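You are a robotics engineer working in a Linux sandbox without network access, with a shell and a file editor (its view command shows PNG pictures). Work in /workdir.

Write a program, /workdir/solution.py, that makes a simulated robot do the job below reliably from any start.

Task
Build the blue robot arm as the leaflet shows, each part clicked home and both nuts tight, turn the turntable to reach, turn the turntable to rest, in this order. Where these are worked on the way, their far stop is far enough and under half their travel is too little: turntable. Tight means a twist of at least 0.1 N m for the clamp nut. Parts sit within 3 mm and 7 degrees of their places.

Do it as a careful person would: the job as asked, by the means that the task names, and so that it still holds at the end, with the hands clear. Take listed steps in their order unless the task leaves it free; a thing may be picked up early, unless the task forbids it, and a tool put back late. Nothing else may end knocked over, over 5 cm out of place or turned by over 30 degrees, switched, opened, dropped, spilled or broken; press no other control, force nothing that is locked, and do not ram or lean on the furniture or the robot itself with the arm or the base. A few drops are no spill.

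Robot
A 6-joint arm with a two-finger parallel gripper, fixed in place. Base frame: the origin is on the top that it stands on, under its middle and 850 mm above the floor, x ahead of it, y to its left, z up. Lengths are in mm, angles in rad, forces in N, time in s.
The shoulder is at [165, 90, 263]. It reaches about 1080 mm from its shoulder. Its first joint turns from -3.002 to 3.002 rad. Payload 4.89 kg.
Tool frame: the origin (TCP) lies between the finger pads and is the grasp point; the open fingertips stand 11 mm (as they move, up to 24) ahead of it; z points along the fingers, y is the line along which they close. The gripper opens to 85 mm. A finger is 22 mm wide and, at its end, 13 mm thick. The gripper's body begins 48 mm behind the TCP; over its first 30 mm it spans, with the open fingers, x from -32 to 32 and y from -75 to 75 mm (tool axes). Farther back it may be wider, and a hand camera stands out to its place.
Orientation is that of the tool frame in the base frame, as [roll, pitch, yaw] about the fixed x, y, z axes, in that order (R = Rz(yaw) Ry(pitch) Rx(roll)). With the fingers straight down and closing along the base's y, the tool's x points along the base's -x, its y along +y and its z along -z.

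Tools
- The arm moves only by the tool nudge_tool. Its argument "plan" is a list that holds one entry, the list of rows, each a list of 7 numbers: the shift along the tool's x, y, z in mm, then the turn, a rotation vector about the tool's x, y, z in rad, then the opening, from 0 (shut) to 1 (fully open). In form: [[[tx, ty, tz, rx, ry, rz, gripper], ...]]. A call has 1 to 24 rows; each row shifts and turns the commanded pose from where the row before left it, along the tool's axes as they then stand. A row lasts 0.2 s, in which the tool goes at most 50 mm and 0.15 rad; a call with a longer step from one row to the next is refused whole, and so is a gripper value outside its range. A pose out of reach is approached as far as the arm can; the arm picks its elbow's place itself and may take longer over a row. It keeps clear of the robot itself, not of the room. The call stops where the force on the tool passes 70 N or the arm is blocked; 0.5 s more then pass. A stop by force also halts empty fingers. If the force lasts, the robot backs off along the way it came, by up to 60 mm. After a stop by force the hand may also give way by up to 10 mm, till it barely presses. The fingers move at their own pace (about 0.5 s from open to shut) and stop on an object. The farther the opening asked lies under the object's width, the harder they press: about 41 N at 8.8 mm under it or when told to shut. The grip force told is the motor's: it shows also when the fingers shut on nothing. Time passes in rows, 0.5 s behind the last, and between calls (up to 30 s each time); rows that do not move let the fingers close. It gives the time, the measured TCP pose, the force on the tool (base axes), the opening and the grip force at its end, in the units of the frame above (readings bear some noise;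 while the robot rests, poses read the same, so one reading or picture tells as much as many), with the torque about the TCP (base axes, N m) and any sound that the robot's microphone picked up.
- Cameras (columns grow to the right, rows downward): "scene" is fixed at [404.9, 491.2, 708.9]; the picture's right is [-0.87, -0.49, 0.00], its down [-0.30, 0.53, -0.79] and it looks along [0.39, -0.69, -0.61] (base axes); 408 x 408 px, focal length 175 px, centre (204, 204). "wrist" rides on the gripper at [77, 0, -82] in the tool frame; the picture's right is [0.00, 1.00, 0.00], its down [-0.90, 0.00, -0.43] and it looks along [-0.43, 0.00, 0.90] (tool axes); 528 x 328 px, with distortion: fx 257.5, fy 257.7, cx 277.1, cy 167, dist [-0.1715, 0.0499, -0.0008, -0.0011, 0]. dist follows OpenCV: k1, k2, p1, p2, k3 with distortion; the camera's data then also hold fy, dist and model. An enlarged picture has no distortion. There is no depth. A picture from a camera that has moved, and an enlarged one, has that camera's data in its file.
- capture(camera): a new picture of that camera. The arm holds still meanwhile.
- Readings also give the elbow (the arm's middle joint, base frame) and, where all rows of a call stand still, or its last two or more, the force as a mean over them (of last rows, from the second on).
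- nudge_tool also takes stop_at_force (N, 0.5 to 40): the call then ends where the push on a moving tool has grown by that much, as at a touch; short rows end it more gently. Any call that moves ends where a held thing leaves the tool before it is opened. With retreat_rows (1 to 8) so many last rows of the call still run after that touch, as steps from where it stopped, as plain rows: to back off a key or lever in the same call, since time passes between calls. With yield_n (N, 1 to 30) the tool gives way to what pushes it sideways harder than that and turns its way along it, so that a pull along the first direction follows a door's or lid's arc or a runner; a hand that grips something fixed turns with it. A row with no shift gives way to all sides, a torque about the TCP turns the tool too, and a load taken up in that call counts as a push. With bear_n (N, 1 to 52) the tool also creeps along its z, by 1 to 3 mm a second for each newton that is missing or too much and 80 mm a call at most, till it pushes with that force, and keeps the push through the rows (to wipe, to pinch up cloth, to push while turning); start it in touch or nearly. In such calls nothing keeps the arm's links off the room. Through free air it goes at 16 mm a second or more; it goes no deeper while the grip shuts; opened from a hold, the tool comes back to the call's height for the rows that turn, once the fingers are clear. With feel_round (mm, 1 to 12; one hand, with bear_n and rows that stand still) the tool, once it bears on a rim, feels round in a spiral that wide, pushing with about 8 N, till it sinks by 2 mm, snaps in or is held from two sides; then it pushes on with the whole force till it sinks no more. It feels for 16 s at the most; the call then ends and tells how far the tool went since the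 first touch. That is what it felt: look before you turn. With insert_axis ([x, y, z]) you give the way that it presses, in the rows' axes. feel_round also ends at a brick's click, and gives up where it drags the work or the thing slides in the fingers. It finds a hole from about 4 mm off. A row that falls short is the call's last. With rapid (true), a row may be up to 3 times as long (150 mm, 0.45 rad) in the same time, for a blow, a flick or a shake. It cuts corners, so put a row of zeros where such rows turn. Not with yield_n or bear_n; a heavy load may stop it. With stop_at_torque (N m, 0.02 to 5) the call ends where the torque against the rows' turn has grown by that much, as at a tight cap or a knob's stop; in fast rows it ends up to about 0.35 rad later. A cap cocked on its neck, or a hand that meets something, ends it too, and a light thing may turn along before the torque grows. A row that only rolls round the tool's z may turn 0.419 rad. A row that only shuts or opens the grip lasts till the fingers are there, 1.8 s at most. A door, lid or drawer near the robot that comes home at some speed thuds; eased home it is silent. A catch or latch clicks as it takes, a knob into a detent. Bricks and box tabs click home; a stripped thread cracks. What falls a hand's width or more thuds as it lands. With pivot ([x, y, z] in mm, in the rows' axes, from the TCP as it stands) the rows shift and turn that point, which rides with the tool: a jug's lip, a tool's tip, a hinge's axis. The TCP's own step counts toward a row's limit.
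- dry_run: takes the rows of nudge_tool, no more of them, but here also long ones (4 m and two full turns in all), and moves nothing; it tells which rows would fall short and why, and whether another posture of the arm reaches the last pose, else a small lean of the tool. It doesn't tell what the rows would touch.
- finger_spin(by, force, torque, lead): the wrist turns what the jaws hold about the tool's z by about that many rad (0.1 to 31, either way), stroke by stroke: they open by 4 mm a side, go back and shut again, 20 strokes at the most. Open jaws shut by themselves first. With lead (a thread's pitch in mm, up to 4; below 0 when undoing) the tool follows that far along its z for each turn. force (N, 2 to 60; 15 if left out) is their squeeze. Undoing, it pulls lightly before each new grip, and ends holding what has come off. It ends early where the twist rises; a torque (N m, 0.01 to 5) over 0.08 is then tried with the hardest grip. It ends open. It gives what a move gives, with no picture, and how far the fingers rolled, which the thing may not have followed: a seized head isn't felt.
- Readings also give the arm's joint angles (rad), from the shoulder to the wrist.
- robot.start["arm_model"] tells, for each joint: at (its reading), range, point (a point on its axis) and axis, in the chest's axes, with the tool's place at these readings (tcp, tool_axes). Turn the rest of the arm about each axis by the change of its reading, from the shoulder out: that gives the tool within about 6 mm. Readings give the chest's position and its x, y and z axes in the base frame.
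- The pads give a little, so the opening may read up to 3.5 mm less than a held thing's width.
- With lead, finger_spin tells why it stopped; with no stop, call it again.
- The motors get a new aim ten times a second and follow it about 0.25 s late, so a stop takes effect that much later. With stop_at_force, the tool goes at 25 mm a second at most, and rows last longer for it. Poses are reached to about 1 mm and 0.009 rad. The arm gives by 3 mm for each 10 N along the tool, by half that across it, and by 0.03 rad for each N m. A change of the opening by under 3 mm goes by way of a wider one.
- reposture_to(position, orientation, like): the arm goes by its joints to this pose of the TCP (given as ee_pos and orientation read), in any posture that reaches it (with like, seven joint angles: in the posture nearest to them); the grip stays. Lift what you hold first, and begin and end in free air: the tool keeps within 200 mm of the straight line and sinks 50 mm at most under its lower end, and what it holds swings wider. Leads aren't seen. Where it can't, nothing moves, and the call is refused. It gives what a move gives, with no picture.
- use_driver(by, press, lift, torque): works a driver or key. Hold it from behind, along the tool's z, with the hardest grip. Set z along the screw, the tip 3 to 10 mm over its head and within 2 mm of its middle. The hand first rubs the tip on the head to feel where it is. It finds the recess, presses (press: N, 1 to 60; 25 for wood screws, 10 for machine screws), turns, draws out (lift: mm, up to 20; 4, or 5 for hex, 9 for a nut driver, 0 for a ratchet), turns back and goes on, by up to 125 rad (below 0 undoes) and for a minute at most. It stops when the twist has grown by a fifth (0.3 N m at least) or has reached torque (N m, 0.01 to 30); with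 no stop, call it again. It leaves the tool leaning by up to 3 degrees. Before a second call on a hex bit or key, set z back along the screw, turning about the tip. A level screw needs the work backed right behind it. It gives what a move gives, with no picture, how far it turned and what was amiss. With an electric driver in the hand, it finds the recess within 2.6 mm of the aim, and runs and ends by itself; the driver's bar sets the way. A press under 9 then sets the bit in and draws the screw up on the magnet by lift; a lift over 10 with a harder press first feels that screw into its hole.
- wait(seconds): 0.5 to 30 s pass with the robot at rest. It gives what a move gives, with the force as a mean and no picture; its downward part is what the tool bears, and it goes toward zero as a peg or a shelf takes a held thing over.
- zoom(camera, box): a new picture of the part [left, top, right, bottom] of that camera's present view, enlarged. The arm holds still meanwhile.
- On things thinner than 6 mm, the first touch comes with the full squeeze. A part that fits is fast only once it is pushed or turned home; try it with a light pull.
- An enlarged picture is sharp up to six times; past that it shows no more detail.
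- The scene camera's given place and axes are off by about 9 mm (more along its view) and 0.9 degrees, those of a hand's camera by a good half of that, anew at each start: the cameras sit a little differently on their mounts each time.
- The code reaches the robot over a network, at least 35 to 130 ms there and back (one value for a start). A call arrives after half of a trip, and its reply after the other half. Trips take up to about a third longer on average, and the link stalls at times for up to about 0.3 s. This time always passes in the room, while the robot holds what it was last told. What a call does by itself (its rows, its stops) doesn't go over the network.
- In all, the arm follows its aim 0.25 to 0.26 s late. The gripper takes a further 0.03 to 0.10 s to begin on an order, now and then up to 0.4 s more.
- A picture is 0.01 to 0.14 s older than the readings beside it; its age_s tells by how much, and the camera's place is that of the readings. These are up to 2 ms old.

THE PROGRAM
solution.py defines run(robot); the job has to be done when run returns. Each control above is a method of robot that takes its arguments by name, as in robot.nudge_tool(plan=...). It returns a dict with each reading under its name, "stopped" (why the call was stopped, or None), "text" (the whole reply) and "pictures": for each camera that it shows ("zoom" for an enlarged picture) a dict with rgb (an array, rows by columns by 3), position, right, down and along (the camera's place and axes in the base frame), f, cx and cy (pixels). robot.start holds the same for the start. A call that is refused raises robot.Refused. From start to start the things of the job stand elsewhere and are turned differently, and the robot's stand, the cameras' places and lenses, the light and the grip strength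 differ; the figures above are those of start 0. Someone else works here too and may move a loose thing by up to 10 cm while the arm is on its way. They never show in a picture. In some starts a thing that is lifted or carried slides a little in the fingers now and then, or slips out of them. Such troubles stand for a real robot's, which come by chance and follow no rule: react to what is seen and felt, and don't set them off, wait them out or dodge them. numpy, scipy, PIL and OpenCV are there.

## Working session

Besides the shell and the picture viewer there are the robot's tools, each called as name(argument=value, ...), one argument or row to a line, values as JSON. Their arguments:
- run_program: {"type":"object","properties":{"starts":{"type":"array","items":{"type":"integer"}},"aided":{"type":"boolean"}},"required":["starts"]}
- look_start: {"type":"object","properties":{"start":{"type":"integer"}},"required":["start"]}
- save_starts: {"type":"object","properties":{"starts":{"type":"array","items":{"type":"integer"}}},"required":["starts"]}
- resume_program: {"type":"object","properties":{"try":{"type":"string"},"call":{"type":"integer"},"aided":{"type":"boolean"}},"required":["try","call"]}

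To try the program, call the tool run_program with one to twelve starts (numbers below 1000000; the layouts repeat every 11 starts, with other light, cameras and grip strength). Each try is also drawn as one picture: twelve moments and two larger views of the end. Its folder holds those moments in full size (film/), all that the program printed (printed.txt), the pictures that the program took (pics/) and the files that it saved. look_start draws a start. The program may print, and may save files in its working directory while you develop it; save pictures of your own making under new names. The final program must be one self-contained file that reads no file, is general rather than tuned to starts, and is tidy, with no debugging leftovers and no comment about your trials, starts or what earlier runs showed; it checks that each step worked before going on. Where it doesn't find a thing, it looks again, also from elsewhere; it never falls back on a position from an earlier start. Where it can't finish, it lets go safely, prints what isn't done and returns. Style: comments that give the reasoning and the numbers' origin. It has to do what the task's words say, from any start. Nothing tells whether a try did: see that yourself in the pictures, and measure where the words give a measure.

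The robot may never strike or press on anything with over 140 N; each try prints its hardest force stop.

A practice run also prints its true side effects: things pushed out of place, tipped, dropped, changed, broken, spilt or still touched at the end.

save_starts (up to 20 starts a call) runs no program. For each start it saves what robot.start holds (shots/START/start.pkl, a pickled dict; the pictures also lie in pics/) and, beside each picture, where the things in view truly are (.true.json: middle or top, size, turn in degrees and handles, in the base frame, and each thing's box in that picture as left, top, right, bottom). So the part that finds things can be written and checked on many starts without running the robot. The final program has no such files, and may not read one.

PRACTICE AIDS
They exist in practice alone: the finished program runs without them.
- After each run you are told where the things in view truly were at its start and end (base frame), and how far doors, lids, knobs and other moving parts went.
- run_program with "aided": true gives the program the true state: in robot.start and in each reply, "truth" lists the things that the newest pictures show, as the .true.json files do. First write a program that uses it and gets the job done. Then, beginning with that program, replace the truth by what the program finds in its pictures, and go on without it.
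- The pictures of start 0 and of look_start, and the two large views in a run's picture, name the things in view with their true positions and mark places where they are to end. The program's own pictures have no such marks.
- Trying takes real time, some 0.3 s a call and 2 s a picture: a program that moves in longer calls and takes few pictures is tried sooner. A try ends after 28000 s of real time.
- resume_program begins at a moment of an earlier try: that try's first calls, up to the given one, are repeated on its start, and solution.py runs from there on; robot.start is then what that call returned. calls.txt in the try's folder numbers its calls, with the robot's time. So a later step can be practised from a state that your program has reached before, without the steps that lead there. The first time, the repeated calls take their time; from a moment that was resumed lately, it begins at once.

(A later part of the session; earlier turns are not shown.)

run_program(
  starts=[0],
  aided=true,
)

```text
start 0: the program ran to its end; ended at 37 s after 61 calls; force stops 0; side effects: none; picture: runs/009_start0/film.png
truly, at the start (base frame, mm): robot arm base middle [885.0, 205.0, 31.0], turned 0.0 degrees; clamp bar middle [700.0, 71.0, 12.0], turned -3.0 degrees; control board middle [996.0, 20.0, 10.0], turned -62.0 degrees; battery pack middle [919.0, -79.0, 19.0], turned 81.0 degrees; shoulder servo middle [604.0, 106.0, 24.0], turned -144.0 degrees; clamp nut middle [1074.0, -26.0, 7.0], turned -64.0 degrees; clamp nut middle [541.0, 5.0, 15.0], turned 59.0 degrees; upper arm middle [486.0, 73.0, 25.0], turned 153.0 degrees; elbow servo middle [601.0, -9.0, 26.0], turned -5.0 degrees; servo clip middle [467.0, -48.0, 17.0], turned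 9.0 degrees; forearm middle [661.0, -100.0, 20.0], turned 179.0 degrees; claw plate middle [812.0, 56.0, 19.0], turned 3.0 degrees; claw servo middle [707.0, 113.0, 15.0], turned -156.0 degrees; claw finger middle [809.0, -78.0, 14.0], turned 131.0 degrees; claw finger middle [744.0, -17.0, 14.0], turned -4.0 degrees; turntable middle [869.0, 208.0, 68.0], turned to 0.0 degrees (shut 0.0, open 120.0)
truly, at the end (base frame, mm): robot arm base middle [885.0, 205.0, 31.0], turned 0.0 degrees; clamp bar middle [700.0, 71.0, 12.0], turned -3.0 degrees; control board middle [996.0, 20.0, 10.0], turned -62.0 degrees; battery pack middle [919.0, -79.0, 19.0], turned 81.0 degrees; shoulder servo middle [604.0, 106.0, 24.0], turned -144.0 degrees; clamp nut middle [1074.0, -26.0, 7.0], turned -64.0 degrees; upper arm middle [486.0, 73.0, 25.0], turned 153.0 degrees; elbow servo middle [601.0, -9.0, 26.0], turned -5.0 degrees; servo clip middle [467.0, -48.0, 17.0], turned 9.0 degrees; forearm middle [661.0, -100.0, 20.0], turned 179.0 degrees; claw plate middle [812.0, 56.0, 19.0], turned 3.0 degrees; claw finger middle [809.0, -78.0, 14.0], turned 131.0 degrees; claw finger middle [744.0, -17.0, 14.0], turned -4.0 degrees; turntable middle [869.0, 208.0, 68.0], turned to 0.0 degrees (shut 0.0, open 120.0); plywood parts board middle [710.0, 5.0, 12.0], turned 0.0 degrees; robot arm leaflet middle [642.0, 400.0, 133.0], turned -4.0 degrees
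truly, parts that move: turntable turns from 0 (shut) to 120 (open) degrees: 0 at the start, 0 to 0 on the way, 0 at the end
0. 0.] ee [1.2 0.4 0.1] [0. 0. 0.] cam [ 0.86 -0.03 -0.02] [0.5 1.  3.2] obj [-0.02 -0.27]
[1.5 0.  0. ] ee [1.7 0.4 0.1] [0. 0. 0.] cam [ 1.36 -0.02 -0.12] [0.6 1.  3.2] obj [-0.05 -0.24]
[1. 0. 0.] ee [2.2 0.4 0.1] [0. 0. 0.] cam [ 1.86 -0.02 -0.12] [0.6 1.  3.2] obj [-0.04 -0.24]
[0.5 0.  0. ] ee [1.  0.7 0.5] [0. 0. 0.] cam [0.86 0.55 0.08] [0.5 1.1 2.8] obj [-0.12 -0.07]
[0. 0. 0.] ee [1.5 0.7 0.3] [0. 0. 0.] cam [1.35 0.55 0.07] [0.5 1.1 2.8] obj [-0.12 -0.03]
[0.  0.5 0. ] ee [1.5 0.2 0.4] [0. 0. 0.] cam [1.35 0.07 0.07] [0.6 1.1 3. ] obj [-0.11 -0.04]
[0. 1. 0.] ee [ 1.5 -0.3  0.4] [0. 0. 0.] cam [ 1.35 -0.44  0.07] [0.6 1.1 2.8] obj [-0.11 -0.04]
[0.  1.5 0. ] ee [1.1 0.2 0. ] [0. 0. 0.] cam [ 0.95 -0.23  0.07] [0.7 1.2 2.9] obj [-0.03 -0.17]
[0. 1. 0.] ee [1.2 0.6 0. ] [0. 0. 0.] cam [0.94 0.17 0.06] [0.7 1.3 2.9] obj [-0.02 -0.24]
[0.  0.5 0. ] ee [ 1.5  0.7 -0.4] [-0. -0.  2.] cam [ 1.25  0.39 -0.43] [0.7 1.2 3. ] obj [-0.05 -0.18]
[0. 0. 0.] ee [ 1.4  1.2 -0.5] [-0. -0.  2.] cam [ 1.24  0.79 -0.44] [0.7 1.3 3. ] obj [-0.02 -0.25]
[ 0.   0.  -0.5] ee [ 1.   0.5 -0.1] [-0. -0.  2.] cam [ 0.86  0.19 -0.42] [0.7 1.1 3. ] obj [-0.17 -0.14]
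[ 0.  0. -1.] ee [1.  0.5 0.3] [-0. -0.  2.] cam [ 0.86  0.19 -0.01] [0.7 1.  3.1] obj [-0.15 -0.11]
[ 0.   0.  -1.5] ee [ 1.   0.4 -0.2] [1.  0.1 1. ] cam [ 1.15  0.09 -0.32] [0.7 1.1 3. ] obj [ 0.18 -0.19]
[ 0.  0. -1.] ee [1.  0.5 0.4] [1.  0.1 1. ] cam [0.84 0.29 0.16] [0.7 1.3 3.2] obj [-0.18 -0.01]
[ 0.   0.  -0.5] ee [ 1.   0.5 -0.3] [1.  0.1 1. ] cam [ 0.84  0.29 -0.44] [0.7 1.3 3.2] obj [-0.18 -0.  ]
[0. 0. 0.] ee [ 1.   0.5 -0.8] [1.  0.1 1. ] cam [ 0.84  0.29 -0.94] [0.7 1.3 3.2] obj [-0.18 -0.01]
[ 0.  0. -5.] ee [2.1 0.8 0.2] [1.  0.1 1. ] cam [1.65 0.76 0.07] [0.4 1.2 3. ] obj [-0.17 -0.09]
[  0.   0. -10.] ee [2.1 0.8 0.2] [1.  0.1 1. ] cam [1.84 0.67 0.16] [0.5 1.3 3.1] obj [-0.08 -0.13]
[  0.   0. -15.] ee [ 1.9  0.8 -0.8] [1.  0.1 1. ] cam [ 1.63  0.77 -0.64] [0.5 1.3 3. ] obj [-0.07 -0.01]
[0. 0. 0.] ee [1.3 0.4 0.2] [1.  0.1 1. ] cam [0.97 0.17 0.09] [0.7 0.9 2.9] obj [-0.05 -0.06]
[10.  0.  0.] ee [ 0.7  0.3 -1.2] [-0.2 -0.   2. ] cam [ 0.39  0.17 -0.98] [0.3 1.8 3.3] obj [-0.28 -0.1 ]
[0. 0. 0.] ee [ 1.5  0.1 -0.8] [ 1.2 -1.9  1. ] cam [ 1.38 -0.21 -1.  ] [0.8 0.7 3. ] obj [ 0.02 -0.07]
[ 0. 10.  0.] ee [ 1.8  0.3 -0.6] [-0.2 -0.   2. ] cam [ 1.12  0.56 -0.76] [0.4 1.5 3. ] obj [-0.23 -0.06]
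[0. 0. 0.] ee [ 1.3  0.1 -0.3] [2.  0.2 2. ] cam [ 0.95 -0.18 -0.22] [1.2 1.1 2.9] obj [-0.06 -0.22]
```

```bash
cd /workdir; grep -v nudge runs/009_start0/printed.txt
```

```text
arr [-1.4 -0.9  0.9] [-0.41 -0.04  0.72]
[0. 0. 0.] ee [0. 0. 0.] [0. 0. 0.] cam [-0.03 -0.24 -0.12] [0.8 1.  2.7] obj [-0.03 -0.13]
[0. 0. 0.] ee [0. 0. 0.] [0. 0. 0.] cam [-0.04 -0.23 -0.22] [0.8 1.1 2.8] obj [-0.05 -0.12]
[0.5 0.  0. ] ee [ 0.5  0.4 -0.1] [0. 0. 0.] cam [ 0.14  0.28 -0.14] [0.4 1.3 3.2] obj [-0.15 -0.12]
[1. 0. 0.] ee [ 0.5 -0.6  0. ] [0. 0. 0.] cam [ 0.13 -0.61 -0.04] [0.9 1.3 2.9] obj [-0.15 -0.04]
[1.5 0.  0. ] ee [1.7 0.4 0. ] [0. 0. 0.] cam [ 1.33  0.08 -0.25] [0.4 1.4 3.2] obj [-0.  -0.2]
[2. 0. 0.] ee [1.2 0.4 0.1] [0. 0. 0.] cam [ 0.86 -0.03 -0.02] [0.5 1.  3.2] obj [-0.02 -0.27]
[1.5 0.  0. ] ee [1.7 0.4 0.1] [0. 0. 0.] cam [ 1.36 -0.02 -0.12] [0.6 1.  3.2] obj [-0.05 -0.24]
[1. 0. 0.] ee [2.2 0.4 0.1] [0. 0. 0.] cam [ 1.86 -0.02 -0.12] [0.6 1.  3.2] obj [-0.04 -0.24]
[0.5 0.  0. ] ee [1.  0.7 0.5] [0. 0. 0.] cam [0.86 0.55 0.08] [0.5 1.1 2.8] obj [-0.12 -0.07]
[0. 0. 0.] ee [1.5 0.7 0.3] [0. 0. 0.] cam [1.35 0.55 0.07] [0.5 1.1 2.8] obj [-0.12 -0.03]
[0.  0.5 0. ] ee [1.5 0.2 0.4] [0. 0. 0.] cam [1.35 0.07 0.07] [0.6 1.1 3. ] obj [-0.11 -0.04]
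[0. 1. 0.] ee [ 1.5 -0.3  0.4] [0. 0. 0.] cam [ 1.35 -0.44  0.07] [0.6 1.1 2.8] obj [-0.11 -0.04]
[0.  1.5 0. ] ee [1.1 0.2 0. ] [0. 0. 0.] cam [ 0.95 -0.23  0.07] [0.7 1.2 2.9] obj [-0.03 -0.17]
[0. 1. 0.] ee [1.2 0.6 0. ] [0. 0. 0.] cam [0.94 0.17 0.06] [0.7 1.3 2.9] obj [-0.02 -0.24]
[0.  0.5 0. ] ee [ 1.5  0.7 -0.4] [-0. -0.  2.] cam [ 1.25  0.39 -0.43] [0.7 1.2 3. ] obj [-0.05 -0.18]
[0. 0. 0.] ee [ 1.4  1.2 -0.5] [-0. -0.  2.] cam [ 1.24  0.79 -0.44] [0.7 1.3 3. ] obj [-0.02 -0.25]
[ 0.   0.  -0.5] ee [ 1.   0.5 -0.1] [-0. -0.  2.] cam [ 0.86  0.19 -0.42] [0.7 1.1 3. ] obj [-0.17 -0.14]
[ 0.  0. -1.] ee [1.  0.5 0.3] [-0. -0.  2.] cam [ 0.86  0.19 -0.01] [0.7 1.  3.1] obj [-0.15 -0.11]
[ 0.   0.  -1.5] ee [ 1.   0.4 -0.2] [1.  0.1 1. ] cam [ 1.15  0.09 -0.32] [0.7 1.1 3. ] obj [ 0.18 -0.19]
[ 0.  0. -1.] ee [1.  0.5 0.4] [1.  0.1 1. ] cam [0.84 0.29 0.16] [0.7 1.3 3.2] obj [-0.18 -0.01]
[ 0.   0.  -0.5] ee [ 1.   0.5 -0.3] [1.  0.1 1. ] cam [ 0.84  0.29 -0.44] [0.7 1.3 3.2] obj [-0.18 -0.  ]
[0. 0. 0.] ee [ 1.   0.5 -0.8] [1.  0.1 1. ] cam [ 0.84  0.29 -0.94] [0.7 1.3 3.2] obj [-0.18 -0.01]
[ 0.  0. -5.] ee [2.1 0.8 0.2] [1.  0.1 1. ] cam [1.65 0.76 0.07] [0.4 1.2 3. ] obj [-0.17 -0.09]
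[  0.   0. -10.] ee [2.1 0.8 0.2] [1.  0.1 1. ] cam [1.84 0.67 0.16] [0.5 1.3 3.1] obj [-0.08 -0.13]
[  0.   0. -15.] ee [ 1.9  0.8 -0.8] [1.  0.1 1. ] cam [ 1.63  0.77 -0.64] [0.5 1.3 3. ] obj [-0.07 -0.01]
[0. 0. 0.] ee [1.3 0.4 0.2] [1.  0.1 1. ] cam [0.97 0.17 0.09] [0.7 0.9 2.9] obj [-0.05 -0.06]
[10.  0.  0.] ee [ 0.7  0.3 -1.2] [-0.2 -0.   2. ] cam [ 0.39  0.17 -0.98] [0.3 1.8 3.3] obj [-0.28 -0.1 ]
[0. 0. 0.] ee [ 1.5  0.1 -0.8] [ 1.2 -1.9  1. ] cam [ 1.38 -0.21 -1.  ] [0.8 0.7 3. ] obj [ 0.02 -0.07]
[ 0. 10.  0.] ee [ 1.8  0.3 -0.6] [-0.2 -0.   2. ] cam [ 1.12  0.56 -0.76] [0.4 1.5 3. ] obj [-0.23 -0.06]
[0. 0. 0.] ee [ 1.3  0.1 -0.3] [2.  0.2 2. ] cam [ 0.95 -0.18 -0.22] [1.2 1.1 2.9] obj [-0.06 -0.22]
```

```bash
cd /workdir && ls && cat src/a_head.py src/b_solid.py
```

```text
all.png
calib0.py
dev_fit.py
dev_fit1.py
dev_fit2.py
dev_models.py
dev_ortho.py
e1.py
fit1.pkl
fit2.pkl
lib.py
m.png
m1.png
m2.png
m3.png
mk.sh
mont.py
ov_bar.png
ov_base.png
ov_battery.png
ov_board.png
ov_clawservo.png
ov_clip.png
ov_elbow.png
ov_finger.png
ov_forearm.png
ov_nut.png
ov_plate.png
ov_shoulder.png
ov_table.png
ov_upper.png
pick.py
pics
pre.py
runs
sh2.py
sheet.py
shots
show_all.py
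solution.py
src
start0
x1.py
x_common.py
"""Builds the kit's robot arm as its leaflet shows, then turns it to REACH and back to REST.

Lengths are in mm, angles in rad, forces in N. A pose is a 4 x 4 matrix.
"""
import itertools

import cv2
import numpy as np
from scipy.spatial import ConvexHull
from scipy.spatial.transform import Rotation

X, Y, Z = np.eye(3)


# ---------------------------------------------------------------- poses

def unit(v):
    v = np.asarray(v, float)
    return v / np.maximum(np.linalg.norm(v, axis=-1, keepdims=True), 1e-12)


def pose(position=(0, 0, 0), turn=(0, 0, 0)):
    """A pose from a position and a rotation vector or matrix."""
    T = np.eye(4)
    turn = np.asarray(turn, float)
    T[:3, :3] = turn if turn.ndim == 2 else cv2.Rodrigues(turn)[0]
    T[:3, 3] = position
    return T


def axes(z, x):
    """The rotation matrix with this z axis whose x axis is nearest to x."""
    z = unit(z)
    x = unit(x - z * np.dot(x, z))
    return np.column_stack([x, np.cross(z, x), z])


def inv(T):
    return pose(-T[:3, :3].T @ T[:3, 3], T[:3, :3].T)


def apply(T, points):
    return np.asarray(points, float) @ T[:3, :3].T + T[:3, 3]


def rotvec(R):
    return Rotation.from_matrix(R[:3, :3]).as_rotvec()


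def shifted(T, by):
    return pose(by) @ T


def about(point, turn):
    """The motion that turns things about this point."""
    return pose(point, turn) @ pose(-np.asarray(point, float))


def gap(A, B, point=(0, 0, 0)):
    """How far two poses of a thing are apart, at this point of it: (mm, rad)."""
    return np.linalg.norm(apply(A, point) - apply(B, point)), np.linalg.norm(rotvec(inv(A) @ B))


def angle(a, b):
    return np.arccos(np.clip(np.dot(unit(a), unit(b)), -1, 1))


def heading(v):
    return np.arctan2(v[1], v[0])


def wrap(a):
    return (a + np.pi) % (2 * np.pi) - np.pi


def level(a):
    """The level unit vector with this heading."""
    return np.array([np.cos(a), np.sin(a), 0.0])


# ---------------------------------------------------------------- solids

COLOURS = ["blue", "green", "red", "purple", "orange", "brass", "black", "white", "grey", "wood", "hole", "hand"]


class Piece:
    """A convex piece of a solid: its corners, colour and the radius that its edges are rounded by.

    A piece of colour "hole" stands for the mouth of a bore: it is seen, but cannot be touched.
    """

    def __init__(self, corners, colour, radius=0.3):
        self.corners, self.colour, self.radius = np.array(corners, float), colour, radius

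    def moved(self, T):
        return Piece(apply(T, self.corners), self.colour, self.radius)

    def faces_and_edges(self):
        hull = ConvexHull(self.corners)
        planes = hull.equations
        edges = []
        for i, (simplex, neighbours) in enumerate(zip(hull.simplices, hull.neighbors)):
            for k, j in enumerate(neighbours):
                if j > i and planes[i, :3] @ planes[j, :3] < 0.9999:
                    edges.append((*np.delete(simplex, k), planes[i, :3], planes[j, :3]))
        first = np.unique(planes.round(4) + 0.0, axis=0, return_index=True)[1]
        return planes[first], edges, self.corners[hull.simplices]


def box(x, y, z, colour, radius=0.3):
    return Piece(list(itertools.product(x, y, z)), colour, radius)


def prism(outline, span, colour, axis=2, radius=0.3):
    """An outline in the two other axes, drawn out over span along this axis."""
    return Piece([np.insert(np.array(p, float), axis, h) for p in outline for h in span], colour, radius)


def cylinder(centre, r, span, colour, axis=2, radius=0.2, sides=20):
    a = np.arange(sides) * 2 * np.pi / sides
    r = r * 2 / (1 + np.cos(np.pi / sides))       # the polygon straddles the circle
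    return prism(np.add(centre, r * np.column_stack([np.cos(a), np.sin(a)])), span, colour, axis, radius)


def tenon(x, y, z, colour, chamfer=1.5, rise=2.5):
    """A box whose top is chamfered all round."""
    top = [(x[0] + chamfer, x[1] - chamfer), (y[0] + chamfer, y[1] - chamfer), (z[1],)]
    return Piece(list(itertools.product(x, y, (z[0], z[1] - rise))) + list(itertools.product(*top)), colour)


def wall(axis, inner, outer, span, z, colour, lead=(1.3, 2.0)):
    """A pocket's wall between inner and outer along this level axis, its inner top edge cut off as a lead-in."""
    step = np.sign(outer - inner) * lead[0]
    section = [(inner, z[0]), (outer, z[0]), (outer, z[1]), (inner + step, z[1]), (inner, z[1] - lead[1])]
    return prism(section, span, colour, 1 - axis, radius=0.2)


class Solid:
    """A union of convex pieces, with points along its edges (to see it by) and on its skin (to touch it by)."""

    def __init__(self, pieces, spacing=1.5):
        self.pieces = pieces
        planes, rows, triangles = [], [], []
        for k, piece in enumerate(pieces):
            faces, edges, facets = piece.faces_and_edges()
            planes.append(faces)
            if piece.colour != "hole":
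                triangles.extend(facets)
            for i, j, n1, n2 in edges:
                a, b = piece.corners[i], piece.corners[j]
                length = np.linalg.norm(b - a)
                count = max(1, int(length / spacing))
                for t in (np.arange(count) + 0.5) / count:
                    rows.append([*(a + t * (b - a)), *(b - a) / length, *n1, *n2, piece.radius, k, i, j, t])
        self.starts = np.cumsum([0] + [len(p) for p in planes[:-1]])
        self.planes = np.vstack(planes).astype(np.float32)
        self.owner = np.repeat(np.arange(len(pieces)), [len(p) for p in planes])
        self.colours = np.array([COLOURS.index(p.colour) for p in pieces])
        self.corners = np.vstack([p.corners for p in pieces])
        self.low, self.high = self.corners.min(0), self.corners.max(0)
        self.centre = (self.low + self.high) / 2
        self.reach = np.linalg.norm(self.corners - self.centre, axis=1).max()
        rows = np.array(rows)
        self.edges = rows[self.distance(rows[:, :3]) > -0.05]
        self.triangles = np.array(triangles)
        self._skin = None

    @property
    def skin(self):
        """Points about 2 mm apart all over the surface."""
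        if self._skin is None:
            points = []
            for a, b, c in self.triangles:
                n = int(max(np.linalg.norm(b - a), np.linalg.norm(c - a), np.linalg.norm(c - b)) / 2) + 1
                u, v = np.nonzero(np.add.outer(np.arange(n + 1), np.arange(n + 1)) <= n)
                points.append(a + np.outer(u / n, b - a) + np.outer(v / n, c - a))
            points = np.vstack(points)
            points = points[np.unique(np.floor(points / 1.5 + 0.123), axis=0, return_index=True)[1]]
            points = np.vstack([points[self.distance(points) > -0.05], self.corners])
            self._skin = points
        return self._skin

    def distance(self, points):
        """From the surface, below 0 inside; near edges it is a little less than the true one."""
        heights = np.asarray(points, np.float32) @ self.planes[:, :3].T + self.planes[:, 3]
        return np.maximum.reduceat(heights, self.starts, axis=1).min(1)

    def cast(self, origin, rays, shrink=0.0):
        """Where unit rays from origin first meet the solid: their length (inf for a miss) and the face's number."""
        height = (self.planes[:, :3] @ origin + self.planes[:, 3] + shrink).astype(np.float32)
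        slope = self.planes[:, :3] @ rays.T.astype(np.float32)
        slope[slope == 0] = 1e-9
        t = -height[:, None] / slope
        entering = np.where(slope < 0, t, np.float32(0))
        enter = np.maximum.reduceat(entering, self.starts)
        leave = np.minimum.reduceat(np.where(slope < 0, np.float32(np.inf), t), self.starts)
        enter[(enter > leave) | (enter <= 0)] = np.inf
        length = enter.min(0)
        face = np.argmax((entering == length) & (self.owner[:, None] == enter.argmin(0)), axis=0)
        return length, face
```

```bash
cd /workdir && cat src/c_vision.py src/d_kit.py
```

```text
# ---------------------------------------------------------------- pictures

# Middle hue and its half width (degrees), then the saturations between which the colour becomes sure.
HUES = {"blue": (229, 17, 0.18, 0.5), "green": (163, 28, 0.15, 0.45), "red": (1, 11, 0.35, 0.65),
        "purple": (270, 22, 0.15, 0.45), "orange": (25, 12, 0.62, 0.85), "brass": (40, 11, 0.66, 0.85),
        "wood": (33, 14, 0.15, 0.3)}


def ramp(x, zero, one):
    return np.clip((x - zero) / (one - zero), 0, 1)


def colour_maps(rgb):
    """For each pixel of a white-balanced picture (the bench reads 1), how well it goes with each of COLOURS."""
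    hue, saturation, value = cv2.split(cv2.cvtColor(rgb + np.float32(0.01), cv2.COLOR_RGB2HSV))
    maps = np.ones(rgb.shape[:2] + (len(COLOURS),), np.float32)
    for name, (middle, width, pale, strong) in HUES.items():
        off = np.abs((hue - middle + 180) % 360 - 180)
        maps[..., COLOURS.index(name)] = (ramp(off, 1.5 * width, 0.8 * width) * ramp(saturation, pale, strong)
                                          * ramp(value, 0.02, 0.05))
    plain = ramp(saturation, 0.5, 0.3)
    maps[..., COLOURS.index("black")] = np.maximum(ramp(value, 0.3, 0.12), 0.3 * plain)
    maps[..., COLOURS.index("white")] = plain * ramp(value, 0.08, 0.25)
    maps[..., COLOURS.index("grey")] = np.maximum(plain, 0.3)
    return maps


class View:
    """An enlarged picture (these have no distortion) with its camera's pose."""

    def __init__(self, picture, mount, white, frame=np.eye(4)):
        self.rgb = picture["rgb"].astype(np.float32) / np.asarray(white, np.float32)
        self.f = picture["f"]
        self.centre = np.array([picture["cx"], picture["cy"]]) - 0.5      # a pixel's middle is at its number
        told = pose(picture["position"], axes(picture["along"], np.asarray(picture["right"], float)))
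        self.told = inv(frame) @ told
        self.mount = mount
        self.hand = None              # (solid, pose) of the fingers, which hide a part of the picture
        self.levels = {}

    @property
    def camera(self):
        return self.told @ self.mount

    def project(self, points):
        local = apply(inv(self.camera), points)
        return self.centre + self.f * local[..., :2] / local[..., 2:], local[..., 2]

    def rays(self, pixels):
        flat = (np.asarray(pixels, float) - self.centre) / self.f
        return unit(np.concatenate([flat, np.ones_like(flat[..., :1])], -1)) @ self.camera[:3, :3].T

    def on_plane(self, pixels, z):
        rays, origin = self.rays(pixels), self.camera[:3, 3]
        return origin + rays * (z - origin[2]) / rays[..., 2:]

    def inside(self, pixels, margin=0):
        return np.all((pixels >= margin) & (pixels <= np.array(self.rgb.shape[1::-1]) - 1 - margin), axis=-1)

    def scale(self, point):
        """Pixels for each mm at this point."""
        return self.f / self.project(point)[1]

    def blurred(self, step):
        """Tones and colour maps, smoothed for reading at every step-th pixel."""
        if step not in self.levels:
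            soft = cv2.GaussianBlur(self.rgb, (0, 0), 0.7 * step)
            self.levels[step] = np.sqrt(soft + np.float32(0.02)), colour_maps(soft)
        return self.levels[step]


def sample(image, pixels):
    pixels = pixels.astype(np.float32)
    return cv2.remap(image, pixels[..., 0], pixels[..., 1], cv2.INTER_LINEAR, borderMode=cv2.BORDER_REPLICATE)


def lookup(maps, pixels, channel):
    u = np.clip(np.rint(pixels[..., 0]).astype(int), 0, maps.shape[1] - 1)
    v = np.clip(np.rint(pixels[..., 1]).astype(int), 0, maps.shape[0] - 1)
    return maps[v, u, channel]


# ---------------------------------------------------------------- fitting solids to pictures

def hidden(points, origin, blockers):
    """Which of these points lie behind one of the (solid, pose) pairs, seen from origin."""
    mask = np.zeros(len(points), bool)
    rays, far = unit(points - origin), np.linalg.norm(points - origin, axis=1)
    for solid, T in blockers:
        middle = apply(T, solid.centre) - origin
        near = np.flatnonzero(~mask & ((rays @ middle) ** 2 >= middle @ middle - solid.reach ** 2))
        if len(near):
            mask[near] = solid.cast(apply(inv(T), origin), rays[near] @ T[:3, :3])[0] < far[near] - 1.5
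    return mask


def outline(solid, origin, most=500, aside=0.5):
    """The edge points of a solid that show from origin, all in the solid's own frame.

    Returns their numbers, places, the directions across them and the colours on their two sides
    (-1 where the background shows).
    """
    e = solid.edges
    look = unit(e[:, :3] - origin)
    facing1, facing2 = (look * e[:, 6:9]).sum(1) < 0, (look * e[:, 9:12]).sum(1) < 0
    bend = (e[:, 6:9] * e[:, 9:12]).sum(1)
    rim = facing1 != facing2
    end_on = np.abs((look * e[:, 3:6]).sum(1)) > 0.95
    index = np.flatnonzero((rim | (facing1 & (bend < 0.9))) & ~end_on)
    if len(index) > most:
        index = index[np.linspace(0, len(index) - 1, most).astype(int)]
    e, look, rim, bend = e[index], look[index], rim[index], bend[index]
    outward = e[:, 6:9] + e[:, 9:12]
    across = unit(np.cross(e[:, 3:6], look))
    across *= np.where((across * outward).sum(1) < 0, -1, 1)[:, None]
    # A rounded edge shows where the sight line grazes it, or, seen from the front, at its crest.
    points = e[:, :3] + e[:, 12:13] * (np.where(rim[:, None], across, unit(outward)) - outward / (1 + bend[:, None]))
    far = np.linalg.norm(e[:, :3] - origin, axis=1)
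    free = solid.cast(origin, look, shrink=0.05)[0] > far - 0.3
    index, points, across, far, corner = index[free], points[free], across[free], far[free], e[free, :3]
    colours, normals = [], []
    for sign in (-1, 1):
        length, face = solid.cast(origin, unit(corner + sign * aside * across - origin))
        colours.append(np.where(np.isfinite(length), solid.colours[solid.owner[face]], -1))
        normals.append(solid.planes[face, :3])
    shows = (colours[0] != colours[1]) | ((colours[0] >= 0) & ((normals[0] * normals[1]).sum(1) < 0.9))
    return index[shows], points[shows], across[shows], np.column_stack(colours)[shows]


class Edges:
    """A solid's edge points in one view, each with the likeliest picture edges found across it."""

    def __init__(self, solid, T, view, reach, blockers, most):
        origin = view.camera[:3, 3]
        index, points, across, colours = outline(solid, apply(inv(T), origin), most)
        world = apply(T, points)
        pixels, depth = view.project(world)
        keep = view.inside(pixels, 3) & (depth > 20)
        keep[keep] = ~hidden(world[keep], origin, list(blockers) + ([view.hand] if view.hand else []))
        self.view, self.index, self.points, self.colours = view, index[keep], points[keep], colours[keep]
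        pixels, world = pixels[keep], world[keep]
        along = unit(view.project(world + 0.1 * solid.edges[self.index, 3:6] @ T[:3, :3].T)[0] - pixels)
        normal = along[:, ::-1] * [1, -1]
        side = view.project(world + 0.1 * across[keep] @ T[:3, :3].T)[0] - pixels
        self.normal = normal * np.where((normal * side).sum(1) < 0, -1, 1)[:, None]
        self.scale = view.scale(apply(T, solid.centre))
        self.found = self.worth = np.zeros((0, 4))
        if len(pixels):
            self.search(pixels, along, reach)

    def search(self, pixels, along, reach):
        step = int(np.clip(2 ** np.floor(np.log2(reach * self.scale / 8)), 1, 4))
        half = int(reach * self.scale / step) + 4
        tones, maps = self.view.blurred(step)
        line = pixels[:, None] + step * np.arange(-half, half + 1)[:, None] * self.normal[:, None]
        profile = sum(sample(tones, line + k * step * along[:, None]) for k in (-2, 0, 2)) / 3
        slope = np.linalg.norm(profile[:, 2:] - profile[:, :-2], axis=2)
        before, here, after = slope[:, :-2], slope[:, 1:-1], slope[:, 2:]
        worth = np.where((here >= before) & (here > after), here ** 2 / (here ** 2 + 0.035 ** 2), 0)
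        # The colours on both sides have to be the solid's; a background is anything but the same colour.
        inner, outer = self.colours[:, :1], self.colours[:, 1:]
        own = np.where(inner < 0, outer, inner)
        distinct = own <= COLOURS.index("black")
        for colour, beside in ((inner, line[:, :-4]), (outer, line[:, 4:])):
            match = lookup(maps, beside, np.where(colour < 0, own, colour))
            worth = worth * np.where(colour >= 0, 0.1 + 0.9 * match, 1 - 0.75 * distinct * match)
        worth = worth * self.view.inside(line[:, 2:-2], 1)
        best = np.argsort(-worth, axis=1)[:, :4]
        before, here, after, self.worth = (np.take_along_axis(a, best, 1) for a in (before, here, after, worth))
        fraction = np.clip(0.5 * (after - before) / np.maximum(2 * here - before - after, 1e-6), -0.5, 0.5)
        self.found = (pixels * self.normal).sum(1)[:, None] + step * (best + 2 - half + fraction)

    def misses(self, T):
        """From each edge point to its candidates, in mm at the solid's distance."""
        return (self.found - (self.view.project(apply(T, self.points))[0] * self.normal).sum(1)[:, None]) / self.scale

    def pulls(self, T, spread):
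        """For each point: its expected miss, its weight, and how a shift of the point would change the miss."""
        miss = self.misses(T)
        spread = np.hypot(spread, 0.6 / self.scale)
        chance = self.worth * np.exp(-0.5 * (miss / spread) ** 2)
        total = chance.sum(1)
        camera = self.view.camera
        local = apply(inv(camera), apply(T, self.points))
        lever = np.column_stack([self.normal, -(self.normal * local[:, :2]).sum(1) / local[:, 2]])
        lever *= self.view.f / self.scale / local[:, 2:]
        weight = total / (total + 0.15) / spread ** 2
        return (chance * miss).sum(1) / (total + 1e-9), weight, lever @ camera[:3, :3].T

    def support(self, T):
        """For each point, from 0 to 1: whether the picture has a fitting edge right there."""
        spread = np.hypot(0.3, 0.8 / self.scale)
        return (self.worth * np.exp(-0.5 * (self.misses(T) / spread) ** 2)).max(1, initial=0)


def twisted(T, twist, point):
    return pose(twist[:3]) @ about(point, twist[3:]) @ T


def fit(solid, T, views, reaches=(4, 2, 1), blockers=(), loose=(20, 20, 20, 1, 1, 1), prior=None, most=400):
    """Moves a solid till its edges lie on the pictures' edges. Returns its pose and the share of edges borne out.

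    loose tells how far the pose may be from the prior (at first the given pose): mm along and rad about the axes.
    """
    prior = T if prior is None else prior
    stiffness = np.diag(1 / np.square(loose))
    for reach in reaches:
        found = [Edges(solid, T, view, reach, blockers, most) for view in views]
        for spread in reach * np.array([0.5, 0.5, 0.35, 0.35, 0.25, 0.25, 0.18, 0.18]):
            middle = apply(T, solid.centre)
            off = np.r_[apply(prior, solid.centre) - middle, rotvec(prior @ inv(T))]
            A, b = stiffness.copy(), stiffness @ off
            for edges in found:
                miss, weight, lever = edges.pulls(T, spread)
                J = np.hstack([lever, np.cross(apply(T, edges.points) - middle, lever)])
                weight = 0.2 * weight      # neighbouring points err alike: five of them count as one
                A += J.T @ (J * weight[:, None])
                b += J.T @ (weight * miss)
            T = twisted(T, np.linalg.solve(A, b), middle)
    support = np.concatenate([edges.support(T) for edges in found])
    return T, support.sum() / max(len(support), 40)


# ---------------------------------------------------------------- the kit
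# All sizes are measured on the kit itself. Each part is drawn as it sits in the leaflet: z up, the servo horns
# facing -y, the arm pointing along -x, and the origin at its foot (under its socket, if it has one).

SIDES = (-1, 1)
BOARD_TOP = 8.0           # the plywood parts board's thickness
DECK = 68.5               # the turntable's top
STUD = (34.0, 16.1)       # the studs stand at plus and minus this x
POST_TOP = 88.4           # the clamp bar lies on the posts under the studs


def span(half, middle=0.0):
    return middle - half, middle + half


def pocket(middle, inner, outer, z, colour):
    """Four walls round a pocket, from their inner and outer half sizes."""
    x, y = middle
    return ([wall(0, x + s * inner[0], x + s * outer[0], span(outer[1], y), z, colour) for s in SIDES]
            + [wall(1, y + s * inner[1], y + s * outer[1], span(inner[0], x), z, colour) for s in SIDES])


def cradle(x, inner, outer, back, slot, front, z):
    """A servo's seat: a back wall, and side walls with a slot for its lugs."""
    return ([wall(1, *back, span(inner, x), z, "blue")]
            + [wall(0, x + s * inner, x + s * outer, y, z, "blue")
               for s in SIDES for y in ((slot[1], back[1]), (front, slot[0]))])


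def socket(colour):
    """The block that goes over a 16 x 6 mm tenon."""
    return [box(span(11.9), span(6.9), (0, 21.9), colour, 0.5), box(span(9), span(4), (-0.05, 1), "hole", 0)]


def servo(colour, half, height, lugs, label, shaft, shoulder):
    """A lying servo with its lugs, its label and its white horn, whose tenon points up from shoulder."""
    x, y = shaft
    return [box(span(half[0]), span(half[1]), (0, height), colour, 0.7),
            box(span(lugs[0]), span(1.15, lugs[1]), (1.1, height - 1.2), colour, 0.4),
            box(span(label[0]), span(4.15, label[1]), (height - 1, height + 0.05), "white", 0),
            cylinder((x, height / 2), 5.5, (-half[1] - 2, -half[1]), colour, 1, sides=12),
            cylinder((x, height / 2), 7, span(3.9, y), "white", 1, sides=16),
            box(span(11, x), span(3.9, y), (height / 2 + 0.2, shoulder), "white", 0.7),
            tenon(span(8.05, x), span(3.05, y), (shoulder, shoulder + 17.4), "white")]


def claw_finger(colour, side):
    """side is 1 for the finger at the front, which bends out towards -y, and -1 for its mirror image."""
    def mirrored(points):
        return [(x, side * y) for x, y in points]

    return ([box((4.2 * s, 7.9 * s), span(7.9), (0, 11.9), colour) for s in SIDES]
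            + [box(span(4.2), (4.2 * s, 7.9 * s), (0, 11.9), colour) for s in SIDES]
            + [prism(mirrored([(-7, 2.8), (-7, -7.7), (-30, -18.2), (-33.2, -10.2)]), (0, 10.1), colour, radius=0.5),
               prism(mirrored([(-30.7, -14.8), (-32.7, -17.9), (-58, -3.3), (-58, 4.8), (-50.3, 4.8)]),
                     (0, 10.1), colour, radius=0.5),
               box((-57.8, -49.3), (4.8 * side, 5.9 * side), (0.5, 9.6), "black", 0),
               box(span(6), (7.9 * side, 10.5 * side), (0, 5), colour)])


def base_pieces():
    screws = [cylinder((x, 55.4 * s), 2.6, (8, 9.4), "grey", radius=0, sides=10) for x in (-89.4, 121.2) for s in SIDES]
    return ([box((-99.6, 131.6), span(65.8), (0, 9), "white", 1), cylinder((0, 0), 47.8, (9, 62), "white", sides=28),
             box(span(28, 97.6), span(19.8, -22.1), (9, 12), "black"),
             box(span(19.3, 98), span(2.2, -9), (12, 21), "black"), box(span(14.3, 98), span(2.2, -35), (12, 21), "black")]
            + [cylinder((98.2 + 12 * s, 31.9), 2.7, (8, 9.1), "brass", radius=0, sides=12) for s in SIDES]
            + pocket((98.2, 31.9), (26.6, 15.5), (30, 18.8), (9, 17.9), "white") + screws)


def turntable_pieces():
    return ([cylinder((0, 0), 47.7, (63.1, DECK), "blue", sides=48),
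             prism([(-47.8, 0), (-37.8, 5.3), (-37.8, -5.3)], (DECK - 1, DECK + 0.05), "white", radius=0)]
            + cradle(0, 20.5, 24, (27.5, 31), (-2.4, 1.2), -10.8, (DECK, 78.7))
            + [cylinder((s * STUD[0], STUD[1]), 6.45, (DECK, POST_TOP), "blue", radius=0.6) for s in SIDES]
            + [cylinder((s * STUD[0], STUD[1]), 2.55, (POST_TOP, 102.8), "grey", radius=0.6, sides=12) for s in SIDES])


SHAPES = {
    "base": base_pieces(),
    "turntable": turntable_pieces(),
    "battery pack": [box(span(25.85), span(14.85), (0, 21.7), "orange", 1.5),
                     box((19.6, 22), span(14.95), (-0.1, 21.8), "black", 1.5)],
    "control board": [box(span(27), span(17.9), (8, 9.5), "black", 0), box((15.1, 28.9), span(5.95), (9.5, 19.7), "grey", 0.4),
                      box(span(17), span(0.4, 13), (0, 8), "hand", 0), box(span(12), span(0.4, -13), (0, 8), "hand", 0)]
    + [cylinder((-20, 4.5 * s), 3.2, (9.5, 16.5), "grey", sides=12) for s in SIDES],
    "shoulder servo": servo("black", (19.75, 18.35), 20.2, (26.85, -8.75), (15.1, 13.8), (-10, -27.85), 20.8),
    "clamp bar": [box(span(42.9), span(7.95), (0, 7.8), "blue")]
    + [cylinder((s * STUD[0], 0), 3.1, (-0.05, 7.85), "hole", radius=0, sides=16) for s in SIDES],
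    "clamp nut": [cylinder((0, 0), 8.35, (3.8, 12.8), "brass", radius=0.4), cylinder((0, 0), 5.4, (0, 3.8), "brass", sides=16),
                  cylinder((0, 0), 2.8, (-0.05, 12.85), "hole", radius=0, sides=12)],
    "upper arm": socket("blue") + cradle(-11.5, 16.4, 19.9, (28.9, 32.5), (7.2, 10.2), -0.9, (101.1, 109))
    + [prism([(-11.9, 21.9), (11.9, 21.9), (3.3, 96.1), (-26.7, 96.1)], span(3.9), "blue", 1),
       prism([(-2.5, 21.9), (2.5, 21.9), (-9, 96.1), (-14, 96.1)], (3.9, 7), "blue", 1),
       prism([(7, 71), (7, 96.1), (27.9, 96.1)], span(3, -11.6), "blue", 0),
       box(span(19.9, -11.5), (-3.8, 32.5), (96.1, 101.1), "blue", 0.6)],
    "elbow servo": servo("purple", (15.65, 14.8), 17, (22.85, -5), (12.1, 10.55), (-7.95, -24.25), 17.5),
    "servo clip": [box(span(24.1), span(6.95), (22, 26), "white", 0.5)]
    + [box((20.5 * s, 24.2 * s), span(6.95), (0, 22), "white") for s in SIDES],
    "forearm": socket("green") + [box((-101, 0), span(2.9), (0.4, 21.8), "green", 0.5),
                                  box(span(10.8, -101), span(6.9), (0.3, 21.8), "green", 0.7),
                                  tenon(span(8, -101), span(2.95), (21.8, 39.3), "green")],
    "claw plate": socket("blue") + pocket((-26.05, 0), (6.4, 11.9), (9.5, 15), (4.4, 12.7), "blue")
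    + [box((-40, -11.9), span(13), (0, 4.4), "blue", 0.7), box((-63.7, -40), span(24.8), (0, 4.4), "blue", 1)]
    + [tenon(span(4, -53.05), span(4, 12 * s), (4.4, 19.9), "blue", rise=2) for s in SIDES],
    "claw servo": [box(span(5.95), span(11.35), (0, 21.3), "red", 0.6), box(span(5.95), span(16), (15.2, 17.6), "red", 0.4),
                   cylinder((0, -5.55), 5.4, (21.3, 26), "red", radius=0.5, sides=16),
                   cylinder((0, -5.55), 5.15, (26, 29.4), "white", radius=0.5, sides=16),
                   cylinder((0, 1.4), 2.8, (21.3, 25), "red", radius=0.6, sides=12)],
    "green claw finger": claw_finger("green", 1),
    "blue claw finger": claw_finger("blue", -1),
}
SOLIDS = {name: Solid(pieces) for name, pieces in SHAPES.items()}
```

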